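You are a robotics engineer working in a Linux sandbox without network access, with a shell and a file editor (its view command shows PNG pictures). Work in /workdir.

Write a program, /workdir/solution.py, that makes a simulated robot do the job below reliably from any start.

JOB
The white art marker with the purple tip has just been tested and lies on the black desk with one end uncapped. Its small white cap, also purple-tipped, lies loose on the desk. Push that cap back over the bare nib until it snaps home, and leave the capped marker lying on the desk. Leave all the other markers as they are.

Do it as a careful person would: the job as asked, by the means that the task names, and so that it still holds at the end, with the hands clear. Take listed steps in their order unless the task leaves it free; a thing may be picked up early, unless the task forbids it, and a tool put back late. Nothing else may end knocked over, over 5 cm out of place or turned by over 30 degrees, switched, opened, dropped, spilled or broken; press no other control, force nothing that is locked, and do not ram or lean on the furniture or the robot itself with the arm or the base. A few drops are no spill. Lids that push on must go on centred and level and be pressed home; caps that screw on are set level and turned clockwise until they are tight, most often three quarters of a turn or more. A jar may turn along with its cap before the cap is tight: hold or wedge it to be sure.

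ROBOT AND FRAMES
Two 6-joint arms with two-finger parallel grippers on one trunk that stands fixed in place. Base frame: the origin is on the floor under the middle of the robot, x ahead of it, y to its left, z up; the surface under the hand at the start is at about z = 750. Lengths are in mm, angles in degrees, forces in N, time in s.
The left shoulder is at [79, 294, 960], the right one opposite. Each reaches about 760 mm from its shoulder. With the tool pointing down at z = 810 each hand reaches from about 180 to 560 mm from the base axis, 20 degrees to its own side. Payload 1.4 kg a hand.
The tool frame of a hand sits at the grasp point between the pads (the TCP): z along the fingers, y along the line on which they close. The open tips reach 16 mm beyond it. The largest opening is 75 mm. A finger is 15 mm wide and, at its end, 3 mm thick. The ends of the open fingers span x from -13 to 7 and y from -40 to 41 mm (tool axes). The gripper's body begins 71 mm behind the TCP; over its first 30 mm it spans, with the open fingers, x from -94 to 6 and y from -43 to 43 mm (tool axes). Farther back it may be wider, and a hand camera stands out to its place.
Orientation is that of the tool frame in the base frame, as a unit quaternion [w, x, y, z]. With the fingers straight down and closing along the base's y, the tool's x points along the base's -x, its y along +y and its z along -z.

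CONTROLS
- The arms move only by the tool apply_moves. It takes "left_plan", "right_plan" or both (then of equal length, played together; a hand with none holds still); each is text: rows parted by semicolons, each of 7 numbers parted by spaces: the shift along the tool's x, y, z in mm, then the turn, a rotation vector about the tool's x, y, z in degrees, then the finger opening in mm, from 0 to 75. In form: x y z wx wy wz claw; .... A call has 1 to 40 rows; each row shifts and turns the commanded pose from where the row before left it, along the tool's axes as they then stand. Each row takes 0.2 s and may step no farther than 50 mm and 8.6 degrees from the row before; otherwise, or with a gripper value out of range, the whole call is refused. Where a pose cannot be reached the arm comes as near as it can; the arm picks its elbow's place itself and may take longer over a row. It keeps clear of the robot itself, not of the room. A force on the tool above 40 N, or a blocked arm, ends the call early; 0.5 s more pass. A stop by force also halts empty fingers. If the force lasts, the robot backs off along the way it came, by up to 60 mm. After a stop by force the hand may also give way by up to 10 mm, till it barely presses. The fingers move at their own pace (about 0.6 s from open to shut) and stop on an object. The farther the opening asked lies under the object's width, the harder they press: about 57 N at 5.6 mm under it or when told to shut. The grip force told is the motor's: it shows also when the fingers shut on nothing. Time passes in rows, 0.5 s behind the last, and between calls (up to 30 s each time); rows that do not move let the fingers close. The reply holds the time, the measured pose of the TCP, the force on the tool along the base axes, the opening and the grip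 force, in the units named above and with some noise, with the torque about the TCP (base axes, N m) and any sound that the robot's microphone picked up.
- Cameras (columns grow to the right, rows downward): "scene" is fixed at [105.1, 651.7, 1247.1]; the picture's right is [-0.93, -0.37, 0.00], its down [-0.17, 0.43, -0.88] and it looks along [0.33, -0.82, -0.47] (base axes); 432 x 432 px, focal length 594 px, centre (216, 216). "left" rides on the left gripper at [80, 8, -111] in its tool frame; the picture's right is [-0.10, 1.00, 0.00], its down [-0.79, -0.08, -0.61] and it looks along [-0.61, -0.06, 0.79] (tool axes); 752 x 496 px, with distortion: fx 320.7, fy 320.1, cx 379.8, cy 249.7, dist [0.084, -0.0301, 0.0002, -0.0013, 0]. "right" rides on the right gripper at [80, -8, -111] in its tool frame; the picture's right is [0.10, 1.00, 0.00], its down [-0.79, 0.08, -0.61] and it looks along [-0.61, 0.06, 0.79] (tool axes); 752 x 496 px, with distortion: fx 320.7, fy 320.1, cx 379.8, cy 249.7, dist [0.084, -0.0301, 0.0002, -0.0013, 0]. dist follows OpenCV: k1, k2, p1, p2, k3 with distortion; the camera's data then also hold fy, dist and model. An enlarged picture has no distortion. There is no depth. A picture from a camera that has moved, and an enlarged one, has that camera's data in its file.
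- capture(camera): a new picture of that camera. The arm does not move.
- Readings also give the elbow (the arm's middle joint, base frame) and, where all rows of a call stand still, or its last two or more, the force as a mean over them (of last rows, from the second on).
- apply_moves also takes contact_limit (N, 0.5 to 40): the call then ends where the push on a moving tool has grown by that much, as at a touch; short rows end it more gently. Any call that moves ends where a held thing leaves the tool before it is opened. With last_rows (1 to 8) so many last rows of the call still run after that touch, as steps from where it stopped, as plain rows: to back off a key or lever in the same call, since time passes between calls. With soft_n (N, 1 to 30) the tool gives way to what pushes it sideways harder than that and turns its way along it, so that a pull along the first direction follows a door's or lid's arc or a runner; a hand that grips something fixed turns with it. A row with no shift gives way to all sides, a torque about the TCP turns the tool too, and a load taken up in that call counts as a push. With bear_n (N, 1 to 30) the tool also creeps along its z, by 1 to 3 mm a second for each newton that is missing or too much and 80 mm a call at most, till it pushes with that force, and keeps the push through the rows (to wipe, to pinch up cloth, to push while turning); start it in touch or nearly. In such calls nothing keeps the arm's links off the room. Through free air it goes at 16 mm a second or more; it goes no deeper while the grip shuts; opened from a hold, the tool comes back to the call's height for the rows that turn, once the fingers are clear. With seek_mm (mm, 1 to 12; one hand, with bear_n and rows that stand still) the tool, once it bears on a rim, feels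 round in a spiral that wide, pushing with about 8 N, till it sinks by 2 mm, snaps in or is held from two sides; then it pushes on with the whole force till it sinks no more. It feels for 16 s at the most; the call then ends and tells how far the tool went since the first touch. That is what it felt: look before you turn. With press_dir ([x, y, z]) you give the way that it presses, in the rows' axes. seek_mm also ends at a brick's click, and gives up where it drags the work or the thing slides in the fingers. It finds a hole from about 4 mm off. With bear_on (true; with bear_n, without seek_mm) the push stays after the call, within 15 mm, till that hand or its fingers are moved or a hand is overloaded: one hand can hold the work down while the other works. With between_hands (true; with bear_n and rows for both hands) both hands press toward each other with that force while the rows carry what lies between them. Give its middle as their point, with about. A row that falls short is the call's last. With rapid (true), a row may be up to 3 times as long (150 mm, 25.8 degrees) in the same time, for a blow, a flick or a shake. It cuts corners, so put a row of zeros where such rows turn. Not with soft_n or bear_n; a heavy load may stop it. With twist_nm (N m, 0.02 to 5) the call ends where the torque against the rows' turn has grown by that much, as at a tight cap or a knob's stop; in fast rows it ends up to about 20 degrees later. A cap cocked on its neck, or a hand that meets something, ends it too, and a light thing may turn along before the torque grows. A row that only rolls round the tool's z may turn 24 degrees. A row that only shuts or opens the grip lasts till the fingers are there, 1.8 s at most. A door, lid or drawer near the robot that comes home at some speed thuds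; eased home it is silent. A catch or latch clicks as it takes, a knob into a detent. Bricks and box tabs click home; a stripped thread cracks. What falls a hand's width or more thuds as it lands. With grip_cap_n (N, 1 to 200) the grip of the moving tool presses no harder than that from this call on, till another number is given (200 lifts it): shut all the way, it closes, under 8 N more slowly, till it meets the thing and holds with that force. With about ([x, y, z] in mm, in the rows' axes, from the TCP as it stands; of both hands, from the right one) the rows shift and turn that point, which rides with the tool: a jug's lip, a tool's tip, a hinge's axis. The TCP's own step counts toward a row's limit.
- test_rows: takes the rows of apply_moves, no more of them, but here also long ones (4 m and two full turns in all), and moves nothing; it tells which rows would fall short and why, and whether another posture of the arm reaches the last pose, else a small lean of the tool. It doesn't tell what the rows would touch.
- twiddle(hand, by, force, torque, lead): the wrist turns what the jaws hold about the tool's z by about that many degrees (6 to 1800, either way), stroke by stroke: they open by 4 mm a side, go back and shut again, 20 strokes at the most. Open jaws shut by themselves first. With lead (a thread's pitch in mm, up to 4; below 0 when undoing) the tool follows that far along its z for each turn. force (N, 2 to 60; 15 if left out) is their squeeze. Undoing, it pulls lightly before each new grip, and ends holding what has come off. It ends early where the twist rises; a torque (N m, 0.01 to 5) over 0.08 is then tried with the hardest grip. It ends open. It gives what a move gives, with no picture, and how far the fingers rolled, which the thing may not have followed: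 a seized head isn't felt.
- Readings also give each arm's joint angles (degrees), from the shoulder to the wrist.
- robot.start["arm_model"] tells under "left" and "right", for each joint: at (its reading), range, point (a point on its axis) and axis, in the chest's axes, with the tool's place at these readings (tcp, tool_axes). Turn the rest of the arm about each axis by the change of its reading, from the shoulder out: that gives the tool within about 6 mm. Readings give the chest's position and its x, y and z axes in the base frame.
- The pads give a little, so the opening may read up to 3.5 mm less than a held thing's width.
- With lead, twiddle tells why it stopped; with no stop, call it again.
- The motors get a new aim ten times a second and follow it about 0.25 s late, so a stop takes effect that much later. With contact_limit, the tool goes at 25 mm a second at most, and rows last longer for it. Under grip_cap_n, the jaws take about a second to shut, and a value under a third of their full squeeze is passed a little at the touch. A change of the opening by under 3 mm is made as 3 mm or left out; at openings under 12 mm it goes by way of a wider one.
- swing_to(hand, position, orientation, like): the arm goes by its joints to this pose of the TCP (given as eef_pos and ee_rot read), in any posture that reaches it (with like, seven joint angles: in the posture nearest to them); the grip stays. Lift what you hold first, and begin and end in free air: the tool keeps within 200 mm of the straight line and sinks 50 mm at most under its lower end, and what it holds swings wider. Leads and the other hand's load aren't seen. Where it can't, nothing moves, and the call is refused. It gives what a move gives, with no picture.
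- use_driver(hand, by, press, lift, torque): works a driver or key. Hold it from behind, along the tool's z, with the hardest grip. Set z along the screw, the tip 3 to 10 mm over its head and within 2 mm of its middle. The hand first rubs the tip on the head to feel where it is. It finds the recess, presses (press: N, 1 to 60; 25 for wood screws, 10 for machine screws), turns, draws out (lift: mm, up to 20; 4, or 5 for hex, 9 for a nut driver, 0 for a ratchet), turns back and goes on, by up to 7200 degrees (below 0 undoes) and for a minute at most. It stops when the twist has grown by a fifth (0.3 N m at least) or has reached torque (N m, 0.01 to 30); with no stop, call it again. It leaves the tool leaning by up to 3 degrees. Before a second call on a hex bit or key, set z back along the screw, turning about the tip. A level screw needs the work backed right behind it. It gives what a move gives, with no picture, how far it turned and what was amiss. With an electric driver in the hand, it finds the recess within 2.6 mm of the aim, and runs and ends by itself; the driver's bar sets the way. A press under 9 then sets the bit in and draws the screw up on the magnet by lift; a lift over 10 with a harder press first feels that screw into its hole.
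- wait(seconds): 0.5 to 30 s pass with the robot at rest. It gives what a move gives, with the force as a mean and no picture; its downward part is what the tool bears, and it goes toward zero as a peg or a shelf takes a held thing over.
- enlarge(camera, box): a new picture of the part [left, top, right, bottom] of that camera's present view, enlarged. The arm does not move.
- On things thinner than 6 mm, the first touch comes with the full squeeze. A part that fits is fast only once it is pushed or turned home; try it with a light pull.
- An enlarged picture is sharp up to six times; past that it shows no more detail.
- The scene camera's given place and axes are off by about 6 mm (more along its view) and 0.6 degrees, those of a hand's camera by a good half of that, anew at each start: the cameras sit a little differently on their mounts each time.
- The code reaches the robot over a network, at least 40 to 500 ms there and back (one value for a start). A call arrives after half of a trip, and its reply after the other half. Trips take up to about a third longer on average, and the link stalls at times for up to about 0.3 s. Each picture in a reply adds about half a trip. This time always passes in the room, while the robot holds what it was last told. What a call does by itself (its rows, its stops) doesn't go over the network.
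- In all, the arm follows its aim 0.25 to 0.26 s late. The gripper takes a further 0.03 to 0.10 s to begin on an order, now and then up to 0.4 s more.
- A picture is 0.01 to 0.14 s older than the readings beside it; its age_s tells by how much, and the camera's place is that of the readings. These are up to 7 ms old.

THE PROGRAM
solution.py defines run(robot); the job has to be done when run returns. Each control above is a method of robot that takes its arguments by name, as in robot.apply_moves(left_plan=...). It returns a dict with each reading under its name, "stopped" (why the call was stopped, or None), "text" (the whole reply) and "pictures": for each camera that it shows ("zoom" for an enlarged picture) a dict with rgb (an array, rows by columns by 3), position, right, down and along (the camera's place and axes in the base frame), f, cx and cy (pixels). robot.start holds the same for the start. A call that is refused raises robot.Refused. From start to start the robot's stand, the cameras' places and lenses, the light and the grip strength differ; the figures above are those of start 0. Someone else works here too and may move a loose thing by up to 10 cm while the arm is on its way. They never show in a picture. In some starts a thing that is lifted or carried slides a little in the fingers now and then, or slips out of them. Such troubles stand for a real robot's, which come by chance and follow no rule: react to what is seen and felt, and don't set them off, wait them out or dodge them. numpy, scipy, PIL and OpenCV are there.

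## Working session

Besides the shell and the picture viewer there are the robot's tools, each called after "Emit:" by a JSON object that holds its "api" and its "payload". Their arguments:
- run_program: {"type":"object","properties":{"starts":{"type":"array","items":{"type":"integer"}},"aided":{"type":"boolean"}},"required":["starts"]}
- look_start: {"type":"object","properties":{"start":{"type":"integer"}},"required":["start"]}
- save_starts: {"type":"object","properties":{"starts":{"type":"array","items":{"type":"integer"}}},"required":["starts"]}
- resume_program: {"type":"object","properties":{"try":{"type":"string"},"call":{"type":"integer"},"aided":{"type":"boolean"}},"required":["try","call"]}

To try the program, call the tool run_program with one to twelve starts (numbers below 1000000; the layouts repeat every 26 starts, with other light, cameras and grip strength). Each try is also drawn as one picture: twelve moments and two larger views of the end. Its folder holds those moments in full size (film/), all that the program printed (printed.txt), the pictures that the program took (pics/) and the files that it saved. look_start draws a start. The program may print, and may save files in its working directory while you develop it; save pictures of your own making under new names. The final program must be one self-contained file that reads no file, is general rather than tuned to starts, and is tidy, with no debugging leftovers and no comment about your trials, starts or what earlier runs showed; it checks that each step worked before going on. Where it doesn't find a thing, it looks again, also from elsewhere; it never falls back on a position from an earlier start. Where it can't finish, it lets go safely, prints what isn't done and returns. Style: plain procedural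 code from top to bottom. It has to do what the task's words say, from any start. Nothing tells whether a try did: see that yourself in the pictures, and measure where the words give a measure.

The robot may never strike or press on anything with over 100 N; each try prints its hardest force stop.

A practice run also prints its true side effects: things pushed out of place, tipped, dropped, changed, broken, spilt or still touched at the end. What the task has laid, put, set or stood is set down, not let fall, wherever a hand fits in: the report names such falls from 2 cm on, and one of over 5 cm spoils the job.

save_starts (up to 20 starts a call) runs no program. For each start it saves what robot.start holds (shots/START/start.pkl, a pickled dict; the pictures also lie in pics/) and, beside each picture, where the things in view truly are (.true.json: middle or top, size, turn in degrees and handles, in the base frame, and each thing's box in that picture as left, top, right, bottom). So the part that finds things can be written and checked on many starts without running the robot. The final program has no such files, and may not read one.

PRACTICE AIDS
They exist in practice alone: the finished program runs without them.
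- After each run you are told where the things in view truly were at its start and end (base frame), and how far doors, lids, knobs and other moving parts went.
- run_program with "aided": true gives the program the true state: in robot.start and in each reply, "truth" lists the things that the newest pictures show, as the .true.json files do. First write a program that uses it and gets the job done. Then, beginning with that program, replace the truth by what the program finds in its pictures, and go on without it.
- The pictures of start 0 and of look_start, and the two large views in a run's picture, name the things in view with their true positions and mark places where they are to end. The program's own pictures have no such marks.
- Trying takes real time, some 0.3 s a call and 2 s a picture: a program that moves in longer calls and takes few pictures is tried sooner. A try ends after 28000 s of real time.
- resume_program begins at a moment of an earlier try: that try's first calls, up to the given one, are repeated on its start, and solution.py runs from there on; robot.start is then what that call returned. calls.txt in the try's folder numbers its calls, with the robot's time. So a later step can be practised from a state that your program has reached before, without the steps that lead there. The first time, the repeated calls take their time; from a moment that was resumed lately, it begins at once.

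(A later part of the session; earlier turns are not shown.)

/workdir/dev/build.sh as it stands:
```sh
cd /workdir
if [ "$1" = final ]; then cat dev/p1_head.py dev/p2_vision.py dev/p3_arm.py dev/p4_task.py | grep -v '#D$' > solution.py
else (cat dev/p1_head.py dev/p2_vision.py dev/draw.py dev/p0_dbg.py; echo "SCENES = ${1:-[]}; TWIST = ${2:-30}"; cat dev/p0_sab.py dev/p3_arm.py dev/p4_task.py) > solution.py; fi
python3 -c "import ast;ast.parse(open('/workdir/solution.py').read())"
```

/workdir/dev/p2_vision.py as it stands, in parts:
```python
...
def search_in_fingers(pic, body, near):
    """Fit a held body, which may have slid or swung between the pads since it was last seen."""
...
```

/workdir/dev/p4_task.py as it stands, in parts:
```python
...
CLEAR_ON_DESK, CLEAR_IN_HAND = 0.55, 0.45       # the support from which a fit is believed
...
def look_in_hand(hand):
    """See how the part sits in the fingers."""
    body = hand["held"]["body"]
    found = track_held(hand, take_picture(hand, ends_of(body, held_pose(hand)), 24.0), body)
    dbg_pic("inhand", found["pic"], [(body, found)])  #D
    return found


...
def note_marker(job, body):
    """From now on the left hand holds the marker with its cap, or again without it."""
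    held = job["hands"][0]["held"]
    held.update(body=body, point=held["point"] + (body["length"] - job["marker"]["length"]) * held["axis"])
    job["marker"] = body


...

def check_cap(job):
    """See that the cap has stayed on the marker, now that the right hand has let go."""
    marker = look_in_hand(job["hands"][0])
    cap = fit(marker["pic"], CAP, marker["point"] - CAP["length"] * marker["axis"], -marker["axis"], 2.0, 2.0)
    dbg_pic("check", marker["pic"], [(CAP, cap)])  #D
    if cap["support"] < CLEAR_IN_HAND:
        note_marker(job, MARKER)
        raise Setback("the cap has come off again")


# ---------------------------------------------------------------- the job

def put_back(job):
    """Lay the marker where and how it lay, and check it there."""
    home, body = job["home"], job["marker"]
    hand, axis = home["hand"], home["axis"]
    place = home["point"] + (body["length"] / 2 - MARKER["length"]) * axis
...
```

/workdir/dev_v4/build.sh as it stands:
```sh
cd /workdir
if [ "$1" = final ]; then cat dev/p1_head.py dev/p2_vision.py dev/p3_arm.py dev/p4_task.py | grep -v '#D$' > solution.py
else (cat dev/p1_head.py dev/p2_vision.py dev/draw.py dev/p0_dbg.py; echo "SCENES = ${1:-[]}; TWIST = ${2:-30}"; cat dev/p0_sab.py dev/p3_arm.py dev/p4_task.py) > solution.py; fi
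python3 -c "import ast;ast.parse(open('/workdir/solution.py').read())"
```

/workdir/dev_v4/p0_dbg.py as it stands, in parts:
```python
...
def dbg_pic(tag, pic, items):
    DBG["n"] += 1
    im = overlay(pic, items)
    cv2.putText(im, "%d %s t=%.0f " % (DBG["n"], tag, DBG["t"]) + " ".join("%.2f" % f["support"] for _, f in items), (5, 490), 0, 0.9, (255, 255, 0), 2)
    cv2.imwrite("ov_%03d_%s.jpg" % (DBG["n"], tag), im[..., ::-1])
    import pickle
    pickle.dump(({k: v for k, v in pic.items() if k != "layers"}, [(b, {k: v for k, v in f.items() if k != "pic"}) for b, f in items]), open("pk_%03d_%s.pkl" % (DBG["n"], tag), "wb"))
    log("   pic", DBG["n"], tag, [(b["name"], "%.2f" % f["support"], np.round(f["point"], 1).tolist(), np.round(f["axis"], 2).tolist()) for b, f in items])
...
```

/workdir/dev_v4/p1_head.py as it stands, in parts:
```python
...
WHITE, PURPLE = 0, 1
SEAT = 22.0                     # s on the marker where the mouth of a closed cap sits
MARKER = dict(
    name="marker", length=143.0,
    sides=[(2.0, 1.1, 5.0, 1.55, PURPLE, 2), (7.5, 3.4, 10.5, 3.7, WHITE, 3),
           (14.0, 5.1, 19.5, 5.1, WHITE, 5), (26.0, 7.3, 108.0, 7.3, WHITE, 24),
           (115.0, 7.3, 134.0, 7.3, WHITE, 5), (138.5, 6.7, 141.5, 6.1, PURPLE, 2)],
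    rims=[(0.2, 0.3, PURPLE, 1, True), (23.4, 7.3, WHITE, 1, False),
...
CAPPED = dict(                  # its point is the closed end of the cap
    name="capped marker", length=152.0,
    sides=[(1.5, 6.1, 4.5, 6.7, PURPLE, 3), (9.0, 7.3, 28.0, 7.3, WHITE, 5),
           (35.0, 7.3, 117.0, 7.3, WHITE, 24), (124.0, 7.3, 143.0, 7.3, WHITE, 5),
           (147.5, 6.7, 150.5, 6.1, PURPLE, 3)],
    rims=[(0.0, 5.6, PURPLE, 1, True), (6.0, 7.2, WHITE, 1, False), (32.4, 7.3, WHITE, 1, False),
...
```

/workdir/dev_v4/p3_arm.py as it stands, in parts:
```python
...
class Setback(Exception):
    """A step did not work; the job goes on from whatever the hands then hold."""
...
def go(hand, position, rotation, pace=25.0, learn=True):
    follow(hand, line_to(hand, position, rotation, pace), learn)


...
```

```bash
cd /workdir; cp -r dev dev_v5; python3 - <<'EOF'
p='dev/p4_task.py'; s=open(p).read()
old=s[s.index('def check_cap(job):'):s.index('# ---------------------------------------------------------------- the job')]
new='''def check_cap(job):
    """See that the cap has stayed on, now that the right hand has let go."""
    left = job["hands"][0]
    capped = look_in_hand(left)
    nib = capped["point"] + (MARKER["length"] - CAPPED["length"]) * capped["axis"]
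    bare = search_in_fingers(capped["pic"], MARKER, dict(point=nib, axis=capped["axis"]))
    dbg_pic("check", capped["pic"], [(CAPPED, capped), (MARKER, bare)])  #D
    if max(capped["support"], bare["support"]) < CLEAR_IN_HAND:
        left["held"]["usable"] = False
        raise Setback("the marker does not show in the fingers")
    if bare["support"] > capped["support"] + 0.04:
        note_marker(job, MARKER)
        raise Setback("the cap has come off again")


'''
s=s.replace(old,new); open(p,'w').write(s)
p='dev/p1_head.py'; s=open(p).read()
s=s.replace('SEAT = 22.0                     # s on the marker where the mouth of a closed cap sits\n',''); open(p,'w').write(s)
EOF
grep -n SEAT dev/p*.py; bash dev/build.sh '[("marker",),("cap",),("marker","cap"),("lying",)]' 30
```

```text
(no output)
```

Emit:
{"api": "run_program", "payload": {"starts": [40,41,42,43,44,45,46,47], "aided": true}}

```text
start 40: the program ran to its end; ended at 261 s after 131 calls; force stops 1, the hardest at 41 N; side effects: none; picture: runs/016_start40/film.png
truly, at the start (base frame, mm): purple-tipped art marker middle [350.0, 80.0, 757.0], turned -90.0 degrees; chisel end cap middle [290.0, 80.0, 757.0], turned 90.0 degrees; fine end cap middle [330.0, -40.0, 765.0], turned -90.0 degrees; spare paper sheet middle [525.0, -201.0, 750.0], its own corners [[423.0, -50.0, 750.0], [418.0, -347.0, 750.0], [628.0, -351.0, 750.0], [633.0, -54.0, 750.0]], 100% lying open; paper sheet middle [528.0, -198.0, 750.0], its own corners [[423.0, -50.0, 750.0], [423.0, -347.0, 752.0], [633.0, -346.0, 752.0], [633.0, -49.0, 750.0]], 100% lying open; small whiteboard middle [545.0, 512.0, 754.0], turned -87.0 degrees; chisel end cap middle [650.0, -120.0, 757.0], turned 94.0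 degrees; chisel end cap middle [651.0, -136.0, 757.0], turned 93.0 degrees; chisel end cap middle [651.0, -152.0, 757.0], turned 92.0 degrees; chisel end cap middle [650.0, -104.0, 757.0], turned 94.0 degrees; chisel end cap middle [650.0, -88.0, 757.0], turned 94.0 degrees; chisel end cap middle [651.0, -168.0, 757.0], turned 92.0 degrees; chisel end cap middle [649.0, -56.0, 757.0], turned 94.0 degrees; chisel end cap middle [651.0, -200.0, 757.0], turned 92.0 degrees; chisel end cap middle [654.0, -184.0, 757.0], turned 92.0 degrees; chisel end cap middle [652.0, -216.0, 757.0], turned 92.0 degrees
truly, at the end (base frame, mm): purple-tipped art marker middle [348.0, 80.0, 757.0], turned -91.0 degrees; spare paper sheet middle [525.0, -201.0, 750.0], its own corners [[423.0, -50.0, 750.0], [418.0, -347.0, 750.0], [628.0, -351.0, 750.0], [633.0, -54.0, 750.0]], 100% lying open; paper sheet middle [528.0, -198.0, 750.0], its own corners [[423.0, -50.0, 750.0], [423.0, -347.0, 752.0], [633.0, -346.0, 752.0], [633.0, -49.0, 750.0]], 100% lying open; front pen pot middle [530.0, -478.0, 807.0], turned -55.0 degrees; fine end cap middle [408.0, 80.0, 757.0], turned -91.0 degrees; chisel end cap middle [288.0, 81.0, 757.0], turned 89.0 degrees; small whiteboard middle [545.0, 512.0, 754.0], turned -87.0 degrees; back pen pot middle [627.0, -458.0, 807.0], turned -70.0 degrees; navy-capped Dolmiska whiteboard marker middle [628.0, -473.0, 816.0], turned -90.0 degrees; chisel end cap middle [650.0, -296.0, 757.0], turned 91.0 degrees; chisel end cap middle [650.0, -280.0, 757.0], turned 91.0 degrees; chisel end cap middle [650.0, -264.0, 757.0], turned 91.0 degrees; chisel end cap middle [651.0, -248.0, 757.0], turned 91.0 degrees; chisel end cap middle [652.0, -232.0,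 757.0], turned 91.0 degrees; chisel end cap middle [652.0, -216.0, 757.0], turned 92.0 degrees; chisel end cap middle [651.0, -200.0, 757.0], turned 92.0 degrees
t=15 TEST SCENE ('lying',)
t=49 TEST cap to [317.99  34.15 781.45] (array([0.29, 0.96, 0.  ]), array([0., 0., 1.]))
t=65 Trying again: a move was stopped: stopped in row 24 (right hand): the force on the tool passed its limit at 41 N (the readings are from after the stop); the commanded pose is now the measured one.
The cap is home and the marker lies on the desk.

start 41: the program ran to its end; ended at 236 s after 147 calls; force stops 0; side effects: none; picture: runs/016_start41/film.png
truly, at the start (base frame, mm): purple-tipped art marker middle [400.0, 80.0, 757.0], turned -90.0 degrees; chisel end cap middle [340.0, 80.0, 757.0], turned 90.0 degrees; fine end cap middle [380.0, -40.0, 765.0], turned -90.0 degrees; spare paper sheet middle [575.0, -201.0, 750.0], its own corners [[473.0, -50.0, 750.0], [468.0, -347.0, 750.0], [678.0, -351.0, 750.0], [683.0, -54.0, 750.0]], 100% lying open; paper sheet middle [578.0, -198.0, 750.0], its own corners [[473.0, -50.0, 750.0], [473.0, -347.0, 752.0], [683.0, -346.0, 752.0], [683.0, -49.0, 750.0]], 100% lying open; small whiteboard middle [595.0, 512.0, 754.0], turned -87.0 degrees
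truly, at the end (base frame, mm): purple-tipped art marker middle [401.0, 81.0, 757.0], turned -89.0 degrees; chisel end cap middle [341.0, 81.0, 757.0], turned 91.0 degrees; fine end cap middle [461.0, 82.0, 757.0], turned 91.0 degrees; spare paper sheet middle [575.0, -201.0, 750.0], its own corners [[473.0, -50.0, 750.0], [468.0, -347.0, 750.0], [678.0, -351.0, 750.0], [683.0, -54.0, 750.0]], 100% lying open; paper sheet middle [578.0, -198.0, 750.0], its own corners [[473.0, -50.0, 750.0], [473.0, -347.0, 752.0], [683.0, -346.0, 752.0], [683.0, -49.0, 750.0]], 100% lying open; front pen pot middle [580.0, -478.0, 807.0], turned -55.0 degrees; small whiteboard middle [595.0, 512.0, 754.0], turned -87.0 degrees; back pen pot middle [677.0, -458.0, 807.0], turned -70.0 degrees; chisel end cap middle [700.0, -296.0, 757.0], turned 91.0 degrees; chisel end cap middle [700.0, -280.0, 757.0], turned 91.0 degrees; chisel end cap middle [700.0, -264.0, 757.0], turned 91.0 degrees; chisel end cap middle [701.0, -248.0, 757.0], turned 91.0 degrees; chisel end cap middle [702.0, -232.0, 757.0], turned 91.0 degrees; chisel end cap middle [702.0, -216.0, 757.0], turned 92.0 degrees; marker cap middle [703.0, -481.0, 868.0], turned -90.0 degrees; red-capped Inkwold pocket-clip whiteboard marker middle [749.0, -329.0, 758.0], turned -89.0 degrees
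t=14 TEST SCENE ('cap',)
t=43 TEST cap to [461.91 -62.12 784.39] (array([-0., -0., -1.]), array([-0.26,  0.96,  0.  ]))
The cap is home and the marker lies on the desk.

start 42: the program ran to its end; ended at 278 s after 173 calls; force stops 0; side effects: none; picture: runs/016_start42/film.png
truly, at the start (base frame, mm): purple-tipped art marker middle [350.0, 80.0, 757.0], turned -90.0 degrees; fine end cap middle [330.0, -40.0, 765.0], turned -90.0 degrees; chisel end cap middle [290.0, 80.0, 757.0], turned 90.0 degrees; spare paper sheet middle [525.0, -200.0, 750.0], its own corners [[423.0, -50.0, 750.0], [418.0, -347.0, 750.0], [628.0, -351.0, 750.0], [633.0, -54.0, 750.0]], 100% lying open; paper sheet middle [528.0, -198.0, 750.0], its own corners [[423.0, -50.0, 750.0], [424.0, -347.0, 752.0], [633.0, -346.0, 752.0], [633.0, -49.0, 750.0]], 100% lying open; chisel end cap middle [650.0, -88.0, 757.0], turned 94.0 degrees; chisel end cap middle [650.0, -104.0, 757.0], turned 94.0 degrees; chisel end cap middle [650.0, -120.0, 757.0], turned 94.0 degrees; chisel end cap middle [649.0, -56.0, 757.0], turned 94.0 degrees; chisel end cap middle [651.0, -136.0, 757.0], turned 93.0 degrees; chisel end cap middle [651.0, -152.0, 757.0], turned 92.0 degrees; chisel end cap middle [651.0, -168.0, 757.0], turned 92.0 degrees; chisel end cap middle [654.0, -184.0, 757.0], turned 92.0 degrees; chisel end cap middle [651.0, -200.0, 757.0], turned 92.0 degrees; chisel end cap middle [653.0, -216.0, 757.0], turned 92.0 degrees; chisel end cap middle [652.0, -232.0, 757.0], turned 91.0 degrees
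truly, at the end (base frame, mm): purple-tipped art marker middle [350.0, 82.0, 757.0], turned -90.0 degrees; spare paper sheet middle [525.0, -200.0, 750.0], its own corners [[423.0, -50.0, 750.0], [418.0, -347.0, 750.0], [628.0, -351.0, 750.0], [633.0, -54.0, 750.0]], 100% lying open; paper sheet middle [528.0, -198.0, 750.0], its own corners [[423.0, -50.0, 750.0], [424.0, -347.0, 752.0], [633.0, -346.0, 752.0], [633.0, -49.0, 750.0]], 100% lying open; front pen pot middle [530.0, -478.0, 807.0], turned -55.0 degrees; fine end cap middle [411.0, 82.0, 758.0], turned -91.0 degrees; chisel end cap middle [290.0, 82.0, 757.0], turned 90.0 degrees; small whiteboard middle [545.0, 512.0, 754.0], turned -87.0 degrees; back pen pot middle [628.0, -457.0, 807.0], turned -70.0 degrees; navy-capped Dolmiska whiteboard marker middle [628.0, -473.0, 816.0], turned -90.0 degrees; chisel end cap middle [650.0, -296.0, 757.0], turned 91.0 degrees; chisel end cap middle [650.0, -280.0, 757.0], turned 91.0 degrees; chisel end cap middle [650.0, -264.0, 757.0], turned 91.0 degrees; chisel end cap middle [651.0, -248.0, 757.0], turned 91.0 degrees; marker cap middle [653.0, -481.0, 868.0], turned -90.0 degrees; red-capped Inkwold pocket-clip whiteboard marker middle [699.0, -328.0, 758.0], turned -89.0 degrees; blue-capped Inkwold pocket-clip whiteboard marker middle [704.0, -311.0, 758.0], turned -89.0 degrees
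t=15 TEST SCENE ('cap',)
t=48 TEST cap to [368.72 -94.85 788.34] (array([-0., -0., -1.]), array([-0.83, -0.56,  0.  ]))
The cap is home and the marker lies on the desk.

start 43: the program ran to its end; ended at 230 s after 121 calls; force stops 0; side effects: none; picture: runs/016_start43/film.png
truly, at the start (base frame, mm): purple-tipped art marker middle [400.0, 80.0, 757.0], turned -90.0 degrees; chisel end cap middle [340.0, 80.0, 757.0], turned 90.0 degrees; fine end cap middle [380.0, -40.0, 765.0], turned -90.0 degrees; spare paper sheet middle [575.0, -201.0, 750.0], its own corners [[473.0, -50.0, 750.0], [468.0, -347.0, 750.0], [678.0, -351.0, 750.0], [683.0, -54.0, 750.0]], 100% lying open; paper sheet middle [578.0, -198.0, 750.0], its own corners [[473.0, -50.0, 750.0], [473.0, -347.0, 752.0], [683.0, -346.0, 752.0], [683.0, -49.0, 750.0]], 100% lying open; small whiteboard middle [595.0, 512.0, 754.0], turned -87.0 degrees
truly, at the end (base frame, mm): purple-tipped art marker middle [399.0, 79.0, 757.0], turned -90.0 degrees; chisel end cap middle [339.0, 79.0, 757.0], turned 90.0 degrees; spare paper sheet middle [575.0, -201.0, 750.0], its own corners [[473.0, -50.0, 750.0], [468.0, -347.0, 750.0], [678.0, -351.0, 750.0], [683.0, -54.0, 750.0]], 100% lying open; fine end cap middle [460.0, 79.0, 757.0], turned -90.0 degrees; paper sheet middle [578.0, -198.0, 750.0], its own corners [[473.0, -50.0, 750.0], [473.0, -347.0, 752.0], [683.0, -346.0, 752.0], [683.0, -49.0, 750.0]], 100% lying open; front pen pot middle [580.0, -478.0, 807.0], turned -55.0 degrees; small whiteboard middle [595.0, 512.0, 754.0], turned -87.0 degrees; back pen pot middle [677.0, -458.0, 807.0], turned -70.0 degrees; chisel end cap middle [700.0, -296.0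, 757.0], turned 91.0 degrees; chisel end cap middle [700.0, -280.0, 757.0], turned 91.0 degrees; chisel end cap middle [700.0, -264.0, 757.0], turned 91.0 degrees; chisel end cap middle [701.0, -248.0, 757.0], turned 91.0 degrees; chisel end cap middle [702.0, -232.0, 757.0], turned 91.0 degrees; red-capped Inkwold pocket-clip whiteboard marker middle [749.0, -329.0, 758.0], turned -89.0 degrees; blue-capped Inkwold pocket-clip whiteboard marker middle [754.0, -311.0, 758.0], turned -89.0 degrees; black-capped Inkwold pocket-clip whiteboard marker middle [754.0, -346.0, 758.0], turned -89.0 degrees
t=14 TEST SCENE ('lying',)
t=47 TEST cap to [ 400.01 -101.02  779.8 ] (array([-0.91, -0.41,  0.  ]), array([0., 0., 1.]))
t=56 Trying again: a move was stopped: stopped in row 36 (right hand): the arm was blocked; the commanded pose is now the measured one.
The cap is home and the marker lies on the desk.

start 44: the program ran to its end; ended at 217 s after 142 calls; force stops 0; side effects: art purple was pushed out of place; picture: runs/016_start44/film.png
truly, at the start (base frame, mm): purple-tipped art marker middle [350.0, 80.0, 757.0], turned -90.0 degrees; fine end cap middle [330.0, -40.0, 765.0], turned -90.0 degrees; chisel end cap middle [290.0, 80.0, 757.0], turned 90.0 degrees; spare paper sheet middle [525.0, -200.0, 750.0], its own corners [[423.0, -50.0, 750.0], [418.0, -347.0, 750.0], [628.0, -351.0, 750.0], [633.0, -54.0, 750.0]], 100% lying open; paper sheet middle [528.0, -198.0, 750.0], its own corners [[423.0, -50.0, 750.0], [424.0, -347.0, 752.0], [633.0, -346.0, 752.0], [633.0, -49.0, 750.0]], 100% lying open; chisel end cap middle [650.0, -88.0, 757.0], turned 94.0 degrees; chisel end cap middle [650.0, -104.0, 757.0], turned 94.0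 degrees; chisel end cap middle [649.0, -56.0, 757.0], turned 94.0 degrees; chisel end cap middle [650.0, -120.0, 757.0], turned 94.0 degrees; chisel end cap middle [651.0, -136.0, 757.0], turned 93.0 degrees; chisel end cap middle [651.0, -152.0, 757.0], turned 92.0 degrees; chisel end cap middle [651.0, -168.0, 757.0], turned 92.0 degrees; chisel end cap middle [654.0, -184.0, 757.0], turned 92.0 degrees; chisel end cap middle [651.0, -200.0, 757.0], turned 92.0 degrees; chisel end cap middle [653.0, -216.0, 757.0], turned 92.0 degrees; chisel end cap middle [652.0, -232.0, 757.0], turned 91.0 degrees
truly, at the end (base frame, mm): purple-tipped art marker middle [352.0, 155.0, 757.0], turned -104.0 degrees; chisel end cap middle [294.0, 170.0, 757.0], turned 76.0 degrees; fine end cap middle [411.0, 141.0, 757.0], turned -104.0 degrees; spare paper sheet middle [525.0, -200.0, 750.0], its own corners [[423.0, -50.0, 750.0], [418.0, -347.0, 750.0], [628.0, -351.0, 750.0], [633.0, -54.0, 750.0]], 100% lying open; paper sheet middle [528.0, -198.0, 750.0], its own corners [[423.0, -50.0, 750.0], [424.0, -347.0, 752.0], [633.0, -346.0, 752.0], [633.0, -49.0, 750.0]], 100% lying open; front pen pot middle [530.0, -478.0, 807.0], turned -55.0 degrees; small whiteboard middle [545.0, 512.0, 754.0], turned -87.0 degrees; back pen pot middle [628.0, -457.0, 807.0], turned -70.0 degrees; chisel end cap middle [650.0, -296.0, 757.0], turned 91.0 degrees; chisel end cap middle [650.0, -280.0, 757.0], turned 91.0 degrees; chisel end cap middle [650.0, -264.0, 757.0], turned 91.0 degrees; chisel end cap middle [651.0, -248.0, 757.0], turned 91.0 degrees; chisel end cap middle [652.0, -232.0, 757.0], turned 91.0 degrees; red-capped Inkwold pocket-clip whiteboard marker middle [699.0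, -328.0, 758.0], turned -89.0 degrees; blue-capped Inkwold pocket-clip whiteboard marker middle [704.0, -311.0, 758.0], turned -89.0 degrees; black-capped Inkwold pocket-clip whiteboard marker middle [704.0, -346.0, 758.0], turned -89.0 degrees
t=13 TEST SCENE ('marker',)
t=38 TEST marker to [348.46 149.4  759.32] [ 0.98 -0.2   0.  ]
The cap is home and the marker lies on the desk.

start 45: the program ran to its end; ended at 216 s after 148 calls; force stops 0; side effects: art purple was pushed out of place; picture: runs/016_start45/film.png
truly, at the start (base frame, mm): purple-tipped art marker middle [400.0, 80.0, 757.0], turned -90.0 degrees; chisel end cap middle [340.0, 80.0, 757.0], turned 90.0 degrees; fine end cap middle [380.0, -40.0, 765.0], turned -90.0 degrees; spare paper sheet middle [575.0, -201.0, 750.0], its own corners [[473.0, -50.0, 750.0], [468.0, -347.0, 750.0], [678.0, -351.0, 750.0], [683.0, -54.0, 750.0]], 100% lying open; paper sheet middle [578.0, -198.0, 750.0], its own corners [[473.0, -50.0, 750.0], [473.0, -347.0, 752.0], [683.0, -346.0, 752.0], [683.0, -49.0, 750.0]], 100% lying open
truly, at the end (base frame, mm): purple-tipped art marker middle [409.0, 165.0, 757.0], turned -115.0 degrees; chisel end cap middle [355.0, 191.0, 757.0], turned 65.0 degrees; fine end cap middle [464.0, 140.0, 757.0], turned -115.0 degrees; spare paper sheet middle [575.0, -201.0, 750.0], its own corners [[473.0, -50.0, 750.0], [468.0, -347.0, 750.0], [678.0, -351.0, 750.0], [683.0, -54.0, 750.0]], 100% lying open; paper sheet middle [578.0, -198.0, 750.0], its own corners [[473.0, -50.0, 750.0], [473.0, -347.0, 752.0], [683.0, -346.0, 752.0], [683.0, -49.0, 750.0]], 100% lying open; front pen pot middle [580.0, -478.0, 807.0], turned -55.0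 degrees; small whiteboard middle [595.0, 512.0, 754.0], turned -87.0 degrees; back pen pot middle [677.0, -458.0, 807.0], turned -70.0 degrees; chisel end cap middle [700.0, -296.0, 757.0], turned 91.0 degrees; chisel end cap middle [700.0, -280.0, 757.0], turned 91.0 degrees; chisel end cap middle [700.0, -264.0, 757.0], turned 91.0 degrees; chisel end cap middle [701.0, -248.0, 757.0], turned 91.0 degrees; chisel end cap middle [702.0, -232.0, 757.0], turned 91.0 degrees; chisel end cap middle [702.0, -216.0, 757.0], turned 92.0 degrees; chisel end cap middle [701.0, -200.0, 757.0], turned 92.0 degrees; chisel end cap middle [704.0, -184.0, 757.0], turned 92.0 degrees
t=14 TEST SCENE ('marker',)
t=39 TEST marker to [402.21 158.51 758.85] [ 0.9  -0.43  0.  ]
The cap is home and the marker lies on the desk.

start 46: the program ran to its end; ended at 227 s after 148 calls; force stops 0; side effects: art purple was pushed out of place; picture: runs/016_start46/film.png
truly, at the start (base frame, mm): purple-tipped art marker middle [350.0, 80.0, 757.0], turned -90.0 degrees; chisel end cap middle [290.0, 80.0, 757.0], turned 90.0 degrees; fine end cap middle [330.0, -40.0, 765.0], turned -90.0 degrees; spare paper sheet middle [525.0, -201.0, 750.0], its own corners [[423.0, -50.0, 750.0], [418.0, -347.0, 750.0], [628.0, -351.0, 750.0], [633.0, -54.0, 750.0]], 100% lying open; paper sheet middle [528.0, -198.0, 750.0], its own corners [[423.0, -50.0, 750.0], [423.0, -347.0, 752.0], [633.0, -346.0, 752.0], [633.0, -49.0, 750.0]], 100% lying open; small whiteboard middle [545.0, 512.0, 754.0], turned -87.0 degrees; chisel end cap middle [650.0, -120.0, 757.0], turned 94.0 degrees; chisel end cap middle [651.0, -136.0, 757.0], turned 93.0 degrees; chisel end cap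 middle [651.0, -152.0, 757.0], turned 92.0 degrees; chisel end cap middle [650.0, -104.0, 757.0], turned 94.0 degrees; chisel end cap middle [650.0, -88.0, 757.0], turned 94.0 degrees; chisel end cap middle [651.0, -168.0, 757.0], turned 92.0 degrees; chisel end cap middle [649.0, -56.0, 757.0], turned 94.0 degrees; chisel end cap middle [651.0, -200.0, 757.0], turned 92.0 degrees; chisel end cap middle [654.0, -184.0, 757.0], turned 92.0 degrees; chisel end cap middle [652.0, -216.0, 757.0], turned 92.0 degrees
truly, at the end (base frame, mm): purple-tipped art marker middle [404.0, 104.0, 757.0], turned -88.0 degrees; spare paper sheet middle [525.0, -201.0, 750.0], its own corners [[423.0, -50.0, 750.0], [418.0, -347.0, 750.0], [628.0, -351.0, 750.0], [633.0, -54.0, 750.0]], 100% lying open; chisel end cap middle [344.0, 101.0, 757.0], turned 92.0 degrees; paper sheet middle [528.0, -198.0, 750.0], its own corners [[423.0, -50.0, 750.0], [423.0, -347.0, 752.0], [633.0, -346.0, 752.0], [633.0, -49.0, 750.0]], 100% lying open; front pen pot middle [530.0, -478.0, 807.0], turned -55.0 degrees; fine end cap middle [464.0, 106.0, 757.0], turned -88.0 degrees; small whiteboard middle [545.0, 512.0, 754.0], turned -87.0 degrees; back pen pot middle [627.0, -458.0, 807.0], turned -70.0 degrees; chisel end cap middle [650.0, -296.0, 757.0], turned 91.0 degrees; chisel end cap middle [650.0, -280.0, 757.0], turned 91.0 degrees; chisel end cap middle [650.0, -264.0, 757.0], turned 91.0 degrees; chisel end cap middle [651.0, -248.0, 757.0], turned 91.0 degrees; red-capped Inkwold pocket-clip whiteboard marker middle [699.0, -329.0, 758.0], turned -89.0 degrees; blue-capped Inkwold pocket-clip whiteboard marker middle [704.0, -311.0, 758.0], turned -89.0 degrees; black-capped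 Inkwold pocket-clip whiteboard marker middle [704.0, -346.0, 758.0], turned -89.0 degrees; pink-tipped art marker middle [710.0, -294.0, 757.0], turned -89.0 degrees
t=14 TEST SCENE ('marker',)
t=40 TEST marker to [401.84 106.97 752.01] [1.   0.05 0.  ]
The cap is home and the marker lies on the desk.

start 47: the program ran to its end; ended at 517 s after 325 calls; force stops 0; side effects: none; picture: runs/016_start47/film.png
truly, at the start (base frame, mm): purple-tipped art marker middle [400.0, 80.0, 757.0], turned -90.0 degrees; chisel end cap middle [340.0, 80.0, 757.0], turned 90.0 degrees; fine end cap middle [380.0, -40.0, 765.0], turned -90.0 degrees; spare paper sheet middle [575.0, -201.0, 750.0], its own corners [[473.0, -50.0, 750.0], [468.0, -347.0, 750.0], [678.0, -351.0, 750.0], [683.0, -54.0, 750.0]], 100% lying open; paper sheet middle [578.0, -198.0, 750.0], its own corners [[473.0, -50.0, 750.0], [473.0, -347.0, 752.0], [683.0, -346.0, 752.0], [683.0, -49.0, 750.0]], 100% lying open; chisel end cap middle [701.0, -168.0, 757.0], turned 92.0 degrees; chisel end cap middle [701.0, -152.0, 757.0], turned 92.0 degrees; chisel end cap middle [701.0, -136.0, 757.0], turned 93.0 degrees; chisel end cap middle [701.0, -200.0, 757.0], turned 92.0 degrees; chisel end cap middle [700.0, -120.0, 757.0], turned 94.0 degrees; chisel end cap middle [704.0, -184.0, 757.0], turned 92.0 degrees; chisel end cap middle [700.0, -104.0, 757.0], turned 94.0 degrees; chisel end cap middle [702.0, -216.0, 757.0], turned 92.0 degrees; chisel end cap middle [702.0, -232.0, 757.0], turned 91.0 degrees; chisel end cap middle [700.0, -88.0, 757.0], turned 94.0 degrees; chisel end cap middle [701.0, -248.0, 757.0], turned 91.0 degrees
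truly, at the end (base frame, mm): purple-tipped art marker middle [399.0, 80.0, 757.0], turned -90.0 degrees; chisel end cap middle [339.0, 80.0, 757.0], turned 90.0 degrees; spare paper sheet middle [575.0, -201.0, 750.0], its own corners [[473.0, -50.0, 750.0], [468.0, -347.0, 750.0], [678.0, -351.0, 750.0], [683.0, -54.0, 750.0]], 100% lying open; paper sheet middle [578.0, -198.0, 750.0], its own corners [[473.0, -50.0, 750.0], [473.0, -347.0, 752.0], [683.0, -346.0, 752.0], [683.0, -49.0, 750.0]], 100% lying open; front pen pot middle [580.0, -478.0, 807.0], turned -55.0 degrees; fine end cap middle [405.0, -9.0, 758.0], turned -157.0 degrees; small whiteboard middle [595.0, 512.0, 754.0], turned -87.0 degrees; back pen pot middle [677.0, -458.0, 807.0], turned -70.0 degrees; navy-capped Dolmiska whiteboard marker middle [678.0, -473.0, 816.0], turned -90.0 degrees; chisel end cap middle [700.0, -296.0, 757.0], turned 91.0 degrees; chisel end cap middle [700.0, -280.0, 757.0], turned 91.0 degrees; chisel end cap middle [700.0, -264.0, 757.0], turned 91.0 degrees; chisel end cap middle [701.0, -248.0, 757.0], turned 91.0 degrees; red-capped Inkwold pocket-clip whiteboard marker middle [749.0, -329.0, 758.0], turned -89.0 degrees; blue-capped Inkwold pocket-clip whiteboard marker middle [754.0, -311.0, 758.0], turned -89.0 degrees; black-capped Inkwold pocket-clip whiteboard marker middle [754.0, -346.0, 758.0], turned -89.0 degrees
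t=13 TEST SCENE ('lying',)
t=42 TEST cap to [403.7   45.47 787.31] (array([0.95, 0.3 , 0.  ]), array([0., 0., 1.]))
t=53 Trying again: the cap has swung in the fingers.
t=160 Trying again: the right hand cannot bring the cap into line.
t=229 Trying again: the fingers missed the cap.
t=253 Trying again: the fingers missed the cap.
t=326 Trying again: the cap is no longer where it was seen.
t=348 Trying again: the cap is no longer where it was seen.
t=390 Trying again: the cap is no longer where it was seen.
t=427 Trying again: the cap is no longer where it was seen.
t=451 Trying again: the cap is no longer where it was seen.
Not done: the cap is not on the marker.
```

```bash
cd /workdir; cat dev/story.py | head -30; python3 dev/story.py '016_start47' | cut -c1-230 | head -120
```

```text
import sys,re,glob
for pat in sys.argv[1:]:
  for d in sorted(glob.glob('/workdir/runs/'+pat)):
    print('==',d[14:]); t=''; last=None; tr=''
    for l in open(d+'/log.txt'):
        m=re.match(r't=(\d+)',l)
        if m: t=m[1]
        if l.startswith('   truth'): tr=l[9:].strip().replace('.0','')
        if l.startswith('   grip'): print(t,l.strip(),'|',tr[:110])
        elif re.match(r'SETBACK|SAY|   !! [^N]',l): print(t,l.strip()[:130])
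== 016_start47
13 SAY TEST SCENE ('lying',)
26 grip right cap (-1, 1, 25.0, 11.0, 225) | [('purple', [400, 80, 757], -90, 90), ('fine e', [380, -40, 765], -90, 0)]
42 SAY TEST cap to [403.7   45.47 787.31] (array([0.95, 0.3 , 0.  ]), array([0., 0., 1.]))
53 SETBACK the cap has swung in the fingers
69 grip left marker (0, -1, 90.0, 83.5, None) | [('purple', [400, 80, 757], -90, 90), ('fine e', [365, -305, 866], -129, 27)]
100 grip left marker (0, 1, 90.0, 47.0, None) | [('purple', [360, 198, 757], 161, 90), ('fine e', [358, -310, 861], -123, 36)]
160 SETBACK the right hand cannot bring the cap into line
211 grip right cap (0, -1, 90.0, 15.5, None) | [('purple', [347, 324, 787], 179, 66), ('fine e', [302, -110, 758], -52, 90)]
229 SETBACK the fingers missed the cap
237 grip right cap (0, -1, 90.0, 15.5, None) | [('purple', [347, 324, 787], 179, 66), ('fine e', [302, -110, 758], -52, 90)]
253 SETBACK the fingers missed the cap
274 grip right cap (0, -1, 90.0, 15.5, None) | [('purple', [346, 324, 787], 179, 66), ('fine e', [301, -109, 757], -52, 90)]
316 grip right cap (0, 1, 58.0, 15.0, None) | [('purple', [346, 324, 787], 179, 66), ('fine e', [342, -80, 757], 36, 90)]
326 SETBACK the cap is no longer where it was seen
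336 grip right cap (0, 1, 58.0, 15.0, None) | [('purple', [345, 324, 787], 179, 66), ('fine e', [351, -72, 758], 36, 90)]
348 SETBACK the cap is no longer where it was seen
375 grip right cap (0, 1, 58.0, 15.0, None) | [('purple', [344, 324, 787], 179, 66), ('fine e', [276, -129, 758], 38, 90)]
389 SETBACK the cap is no longer where it was seen
415 grip right cap (0, 1, 58.0, 15.0, None) | [('purple', [343, 324, 787], 179, 66), ('fine e', [282, -122, 758], -143, 90)]
427 SETBACK the cap is no longer where it was seen
438 grip right cap (0, 1, 58.0, 15.0, None) | [('purple', [342, 323, 786], 179, 66), ('fine e', [431, -8, 758], -143, 90)]
450 SETBACK the cap is no longer where it was seen
475 grip left marker (0, -1, 90.0, 83.5, None) | [('purple', [359, 199, 757], 161, 90), ('fine e', [405, -9, 758], -157, 90)]
```

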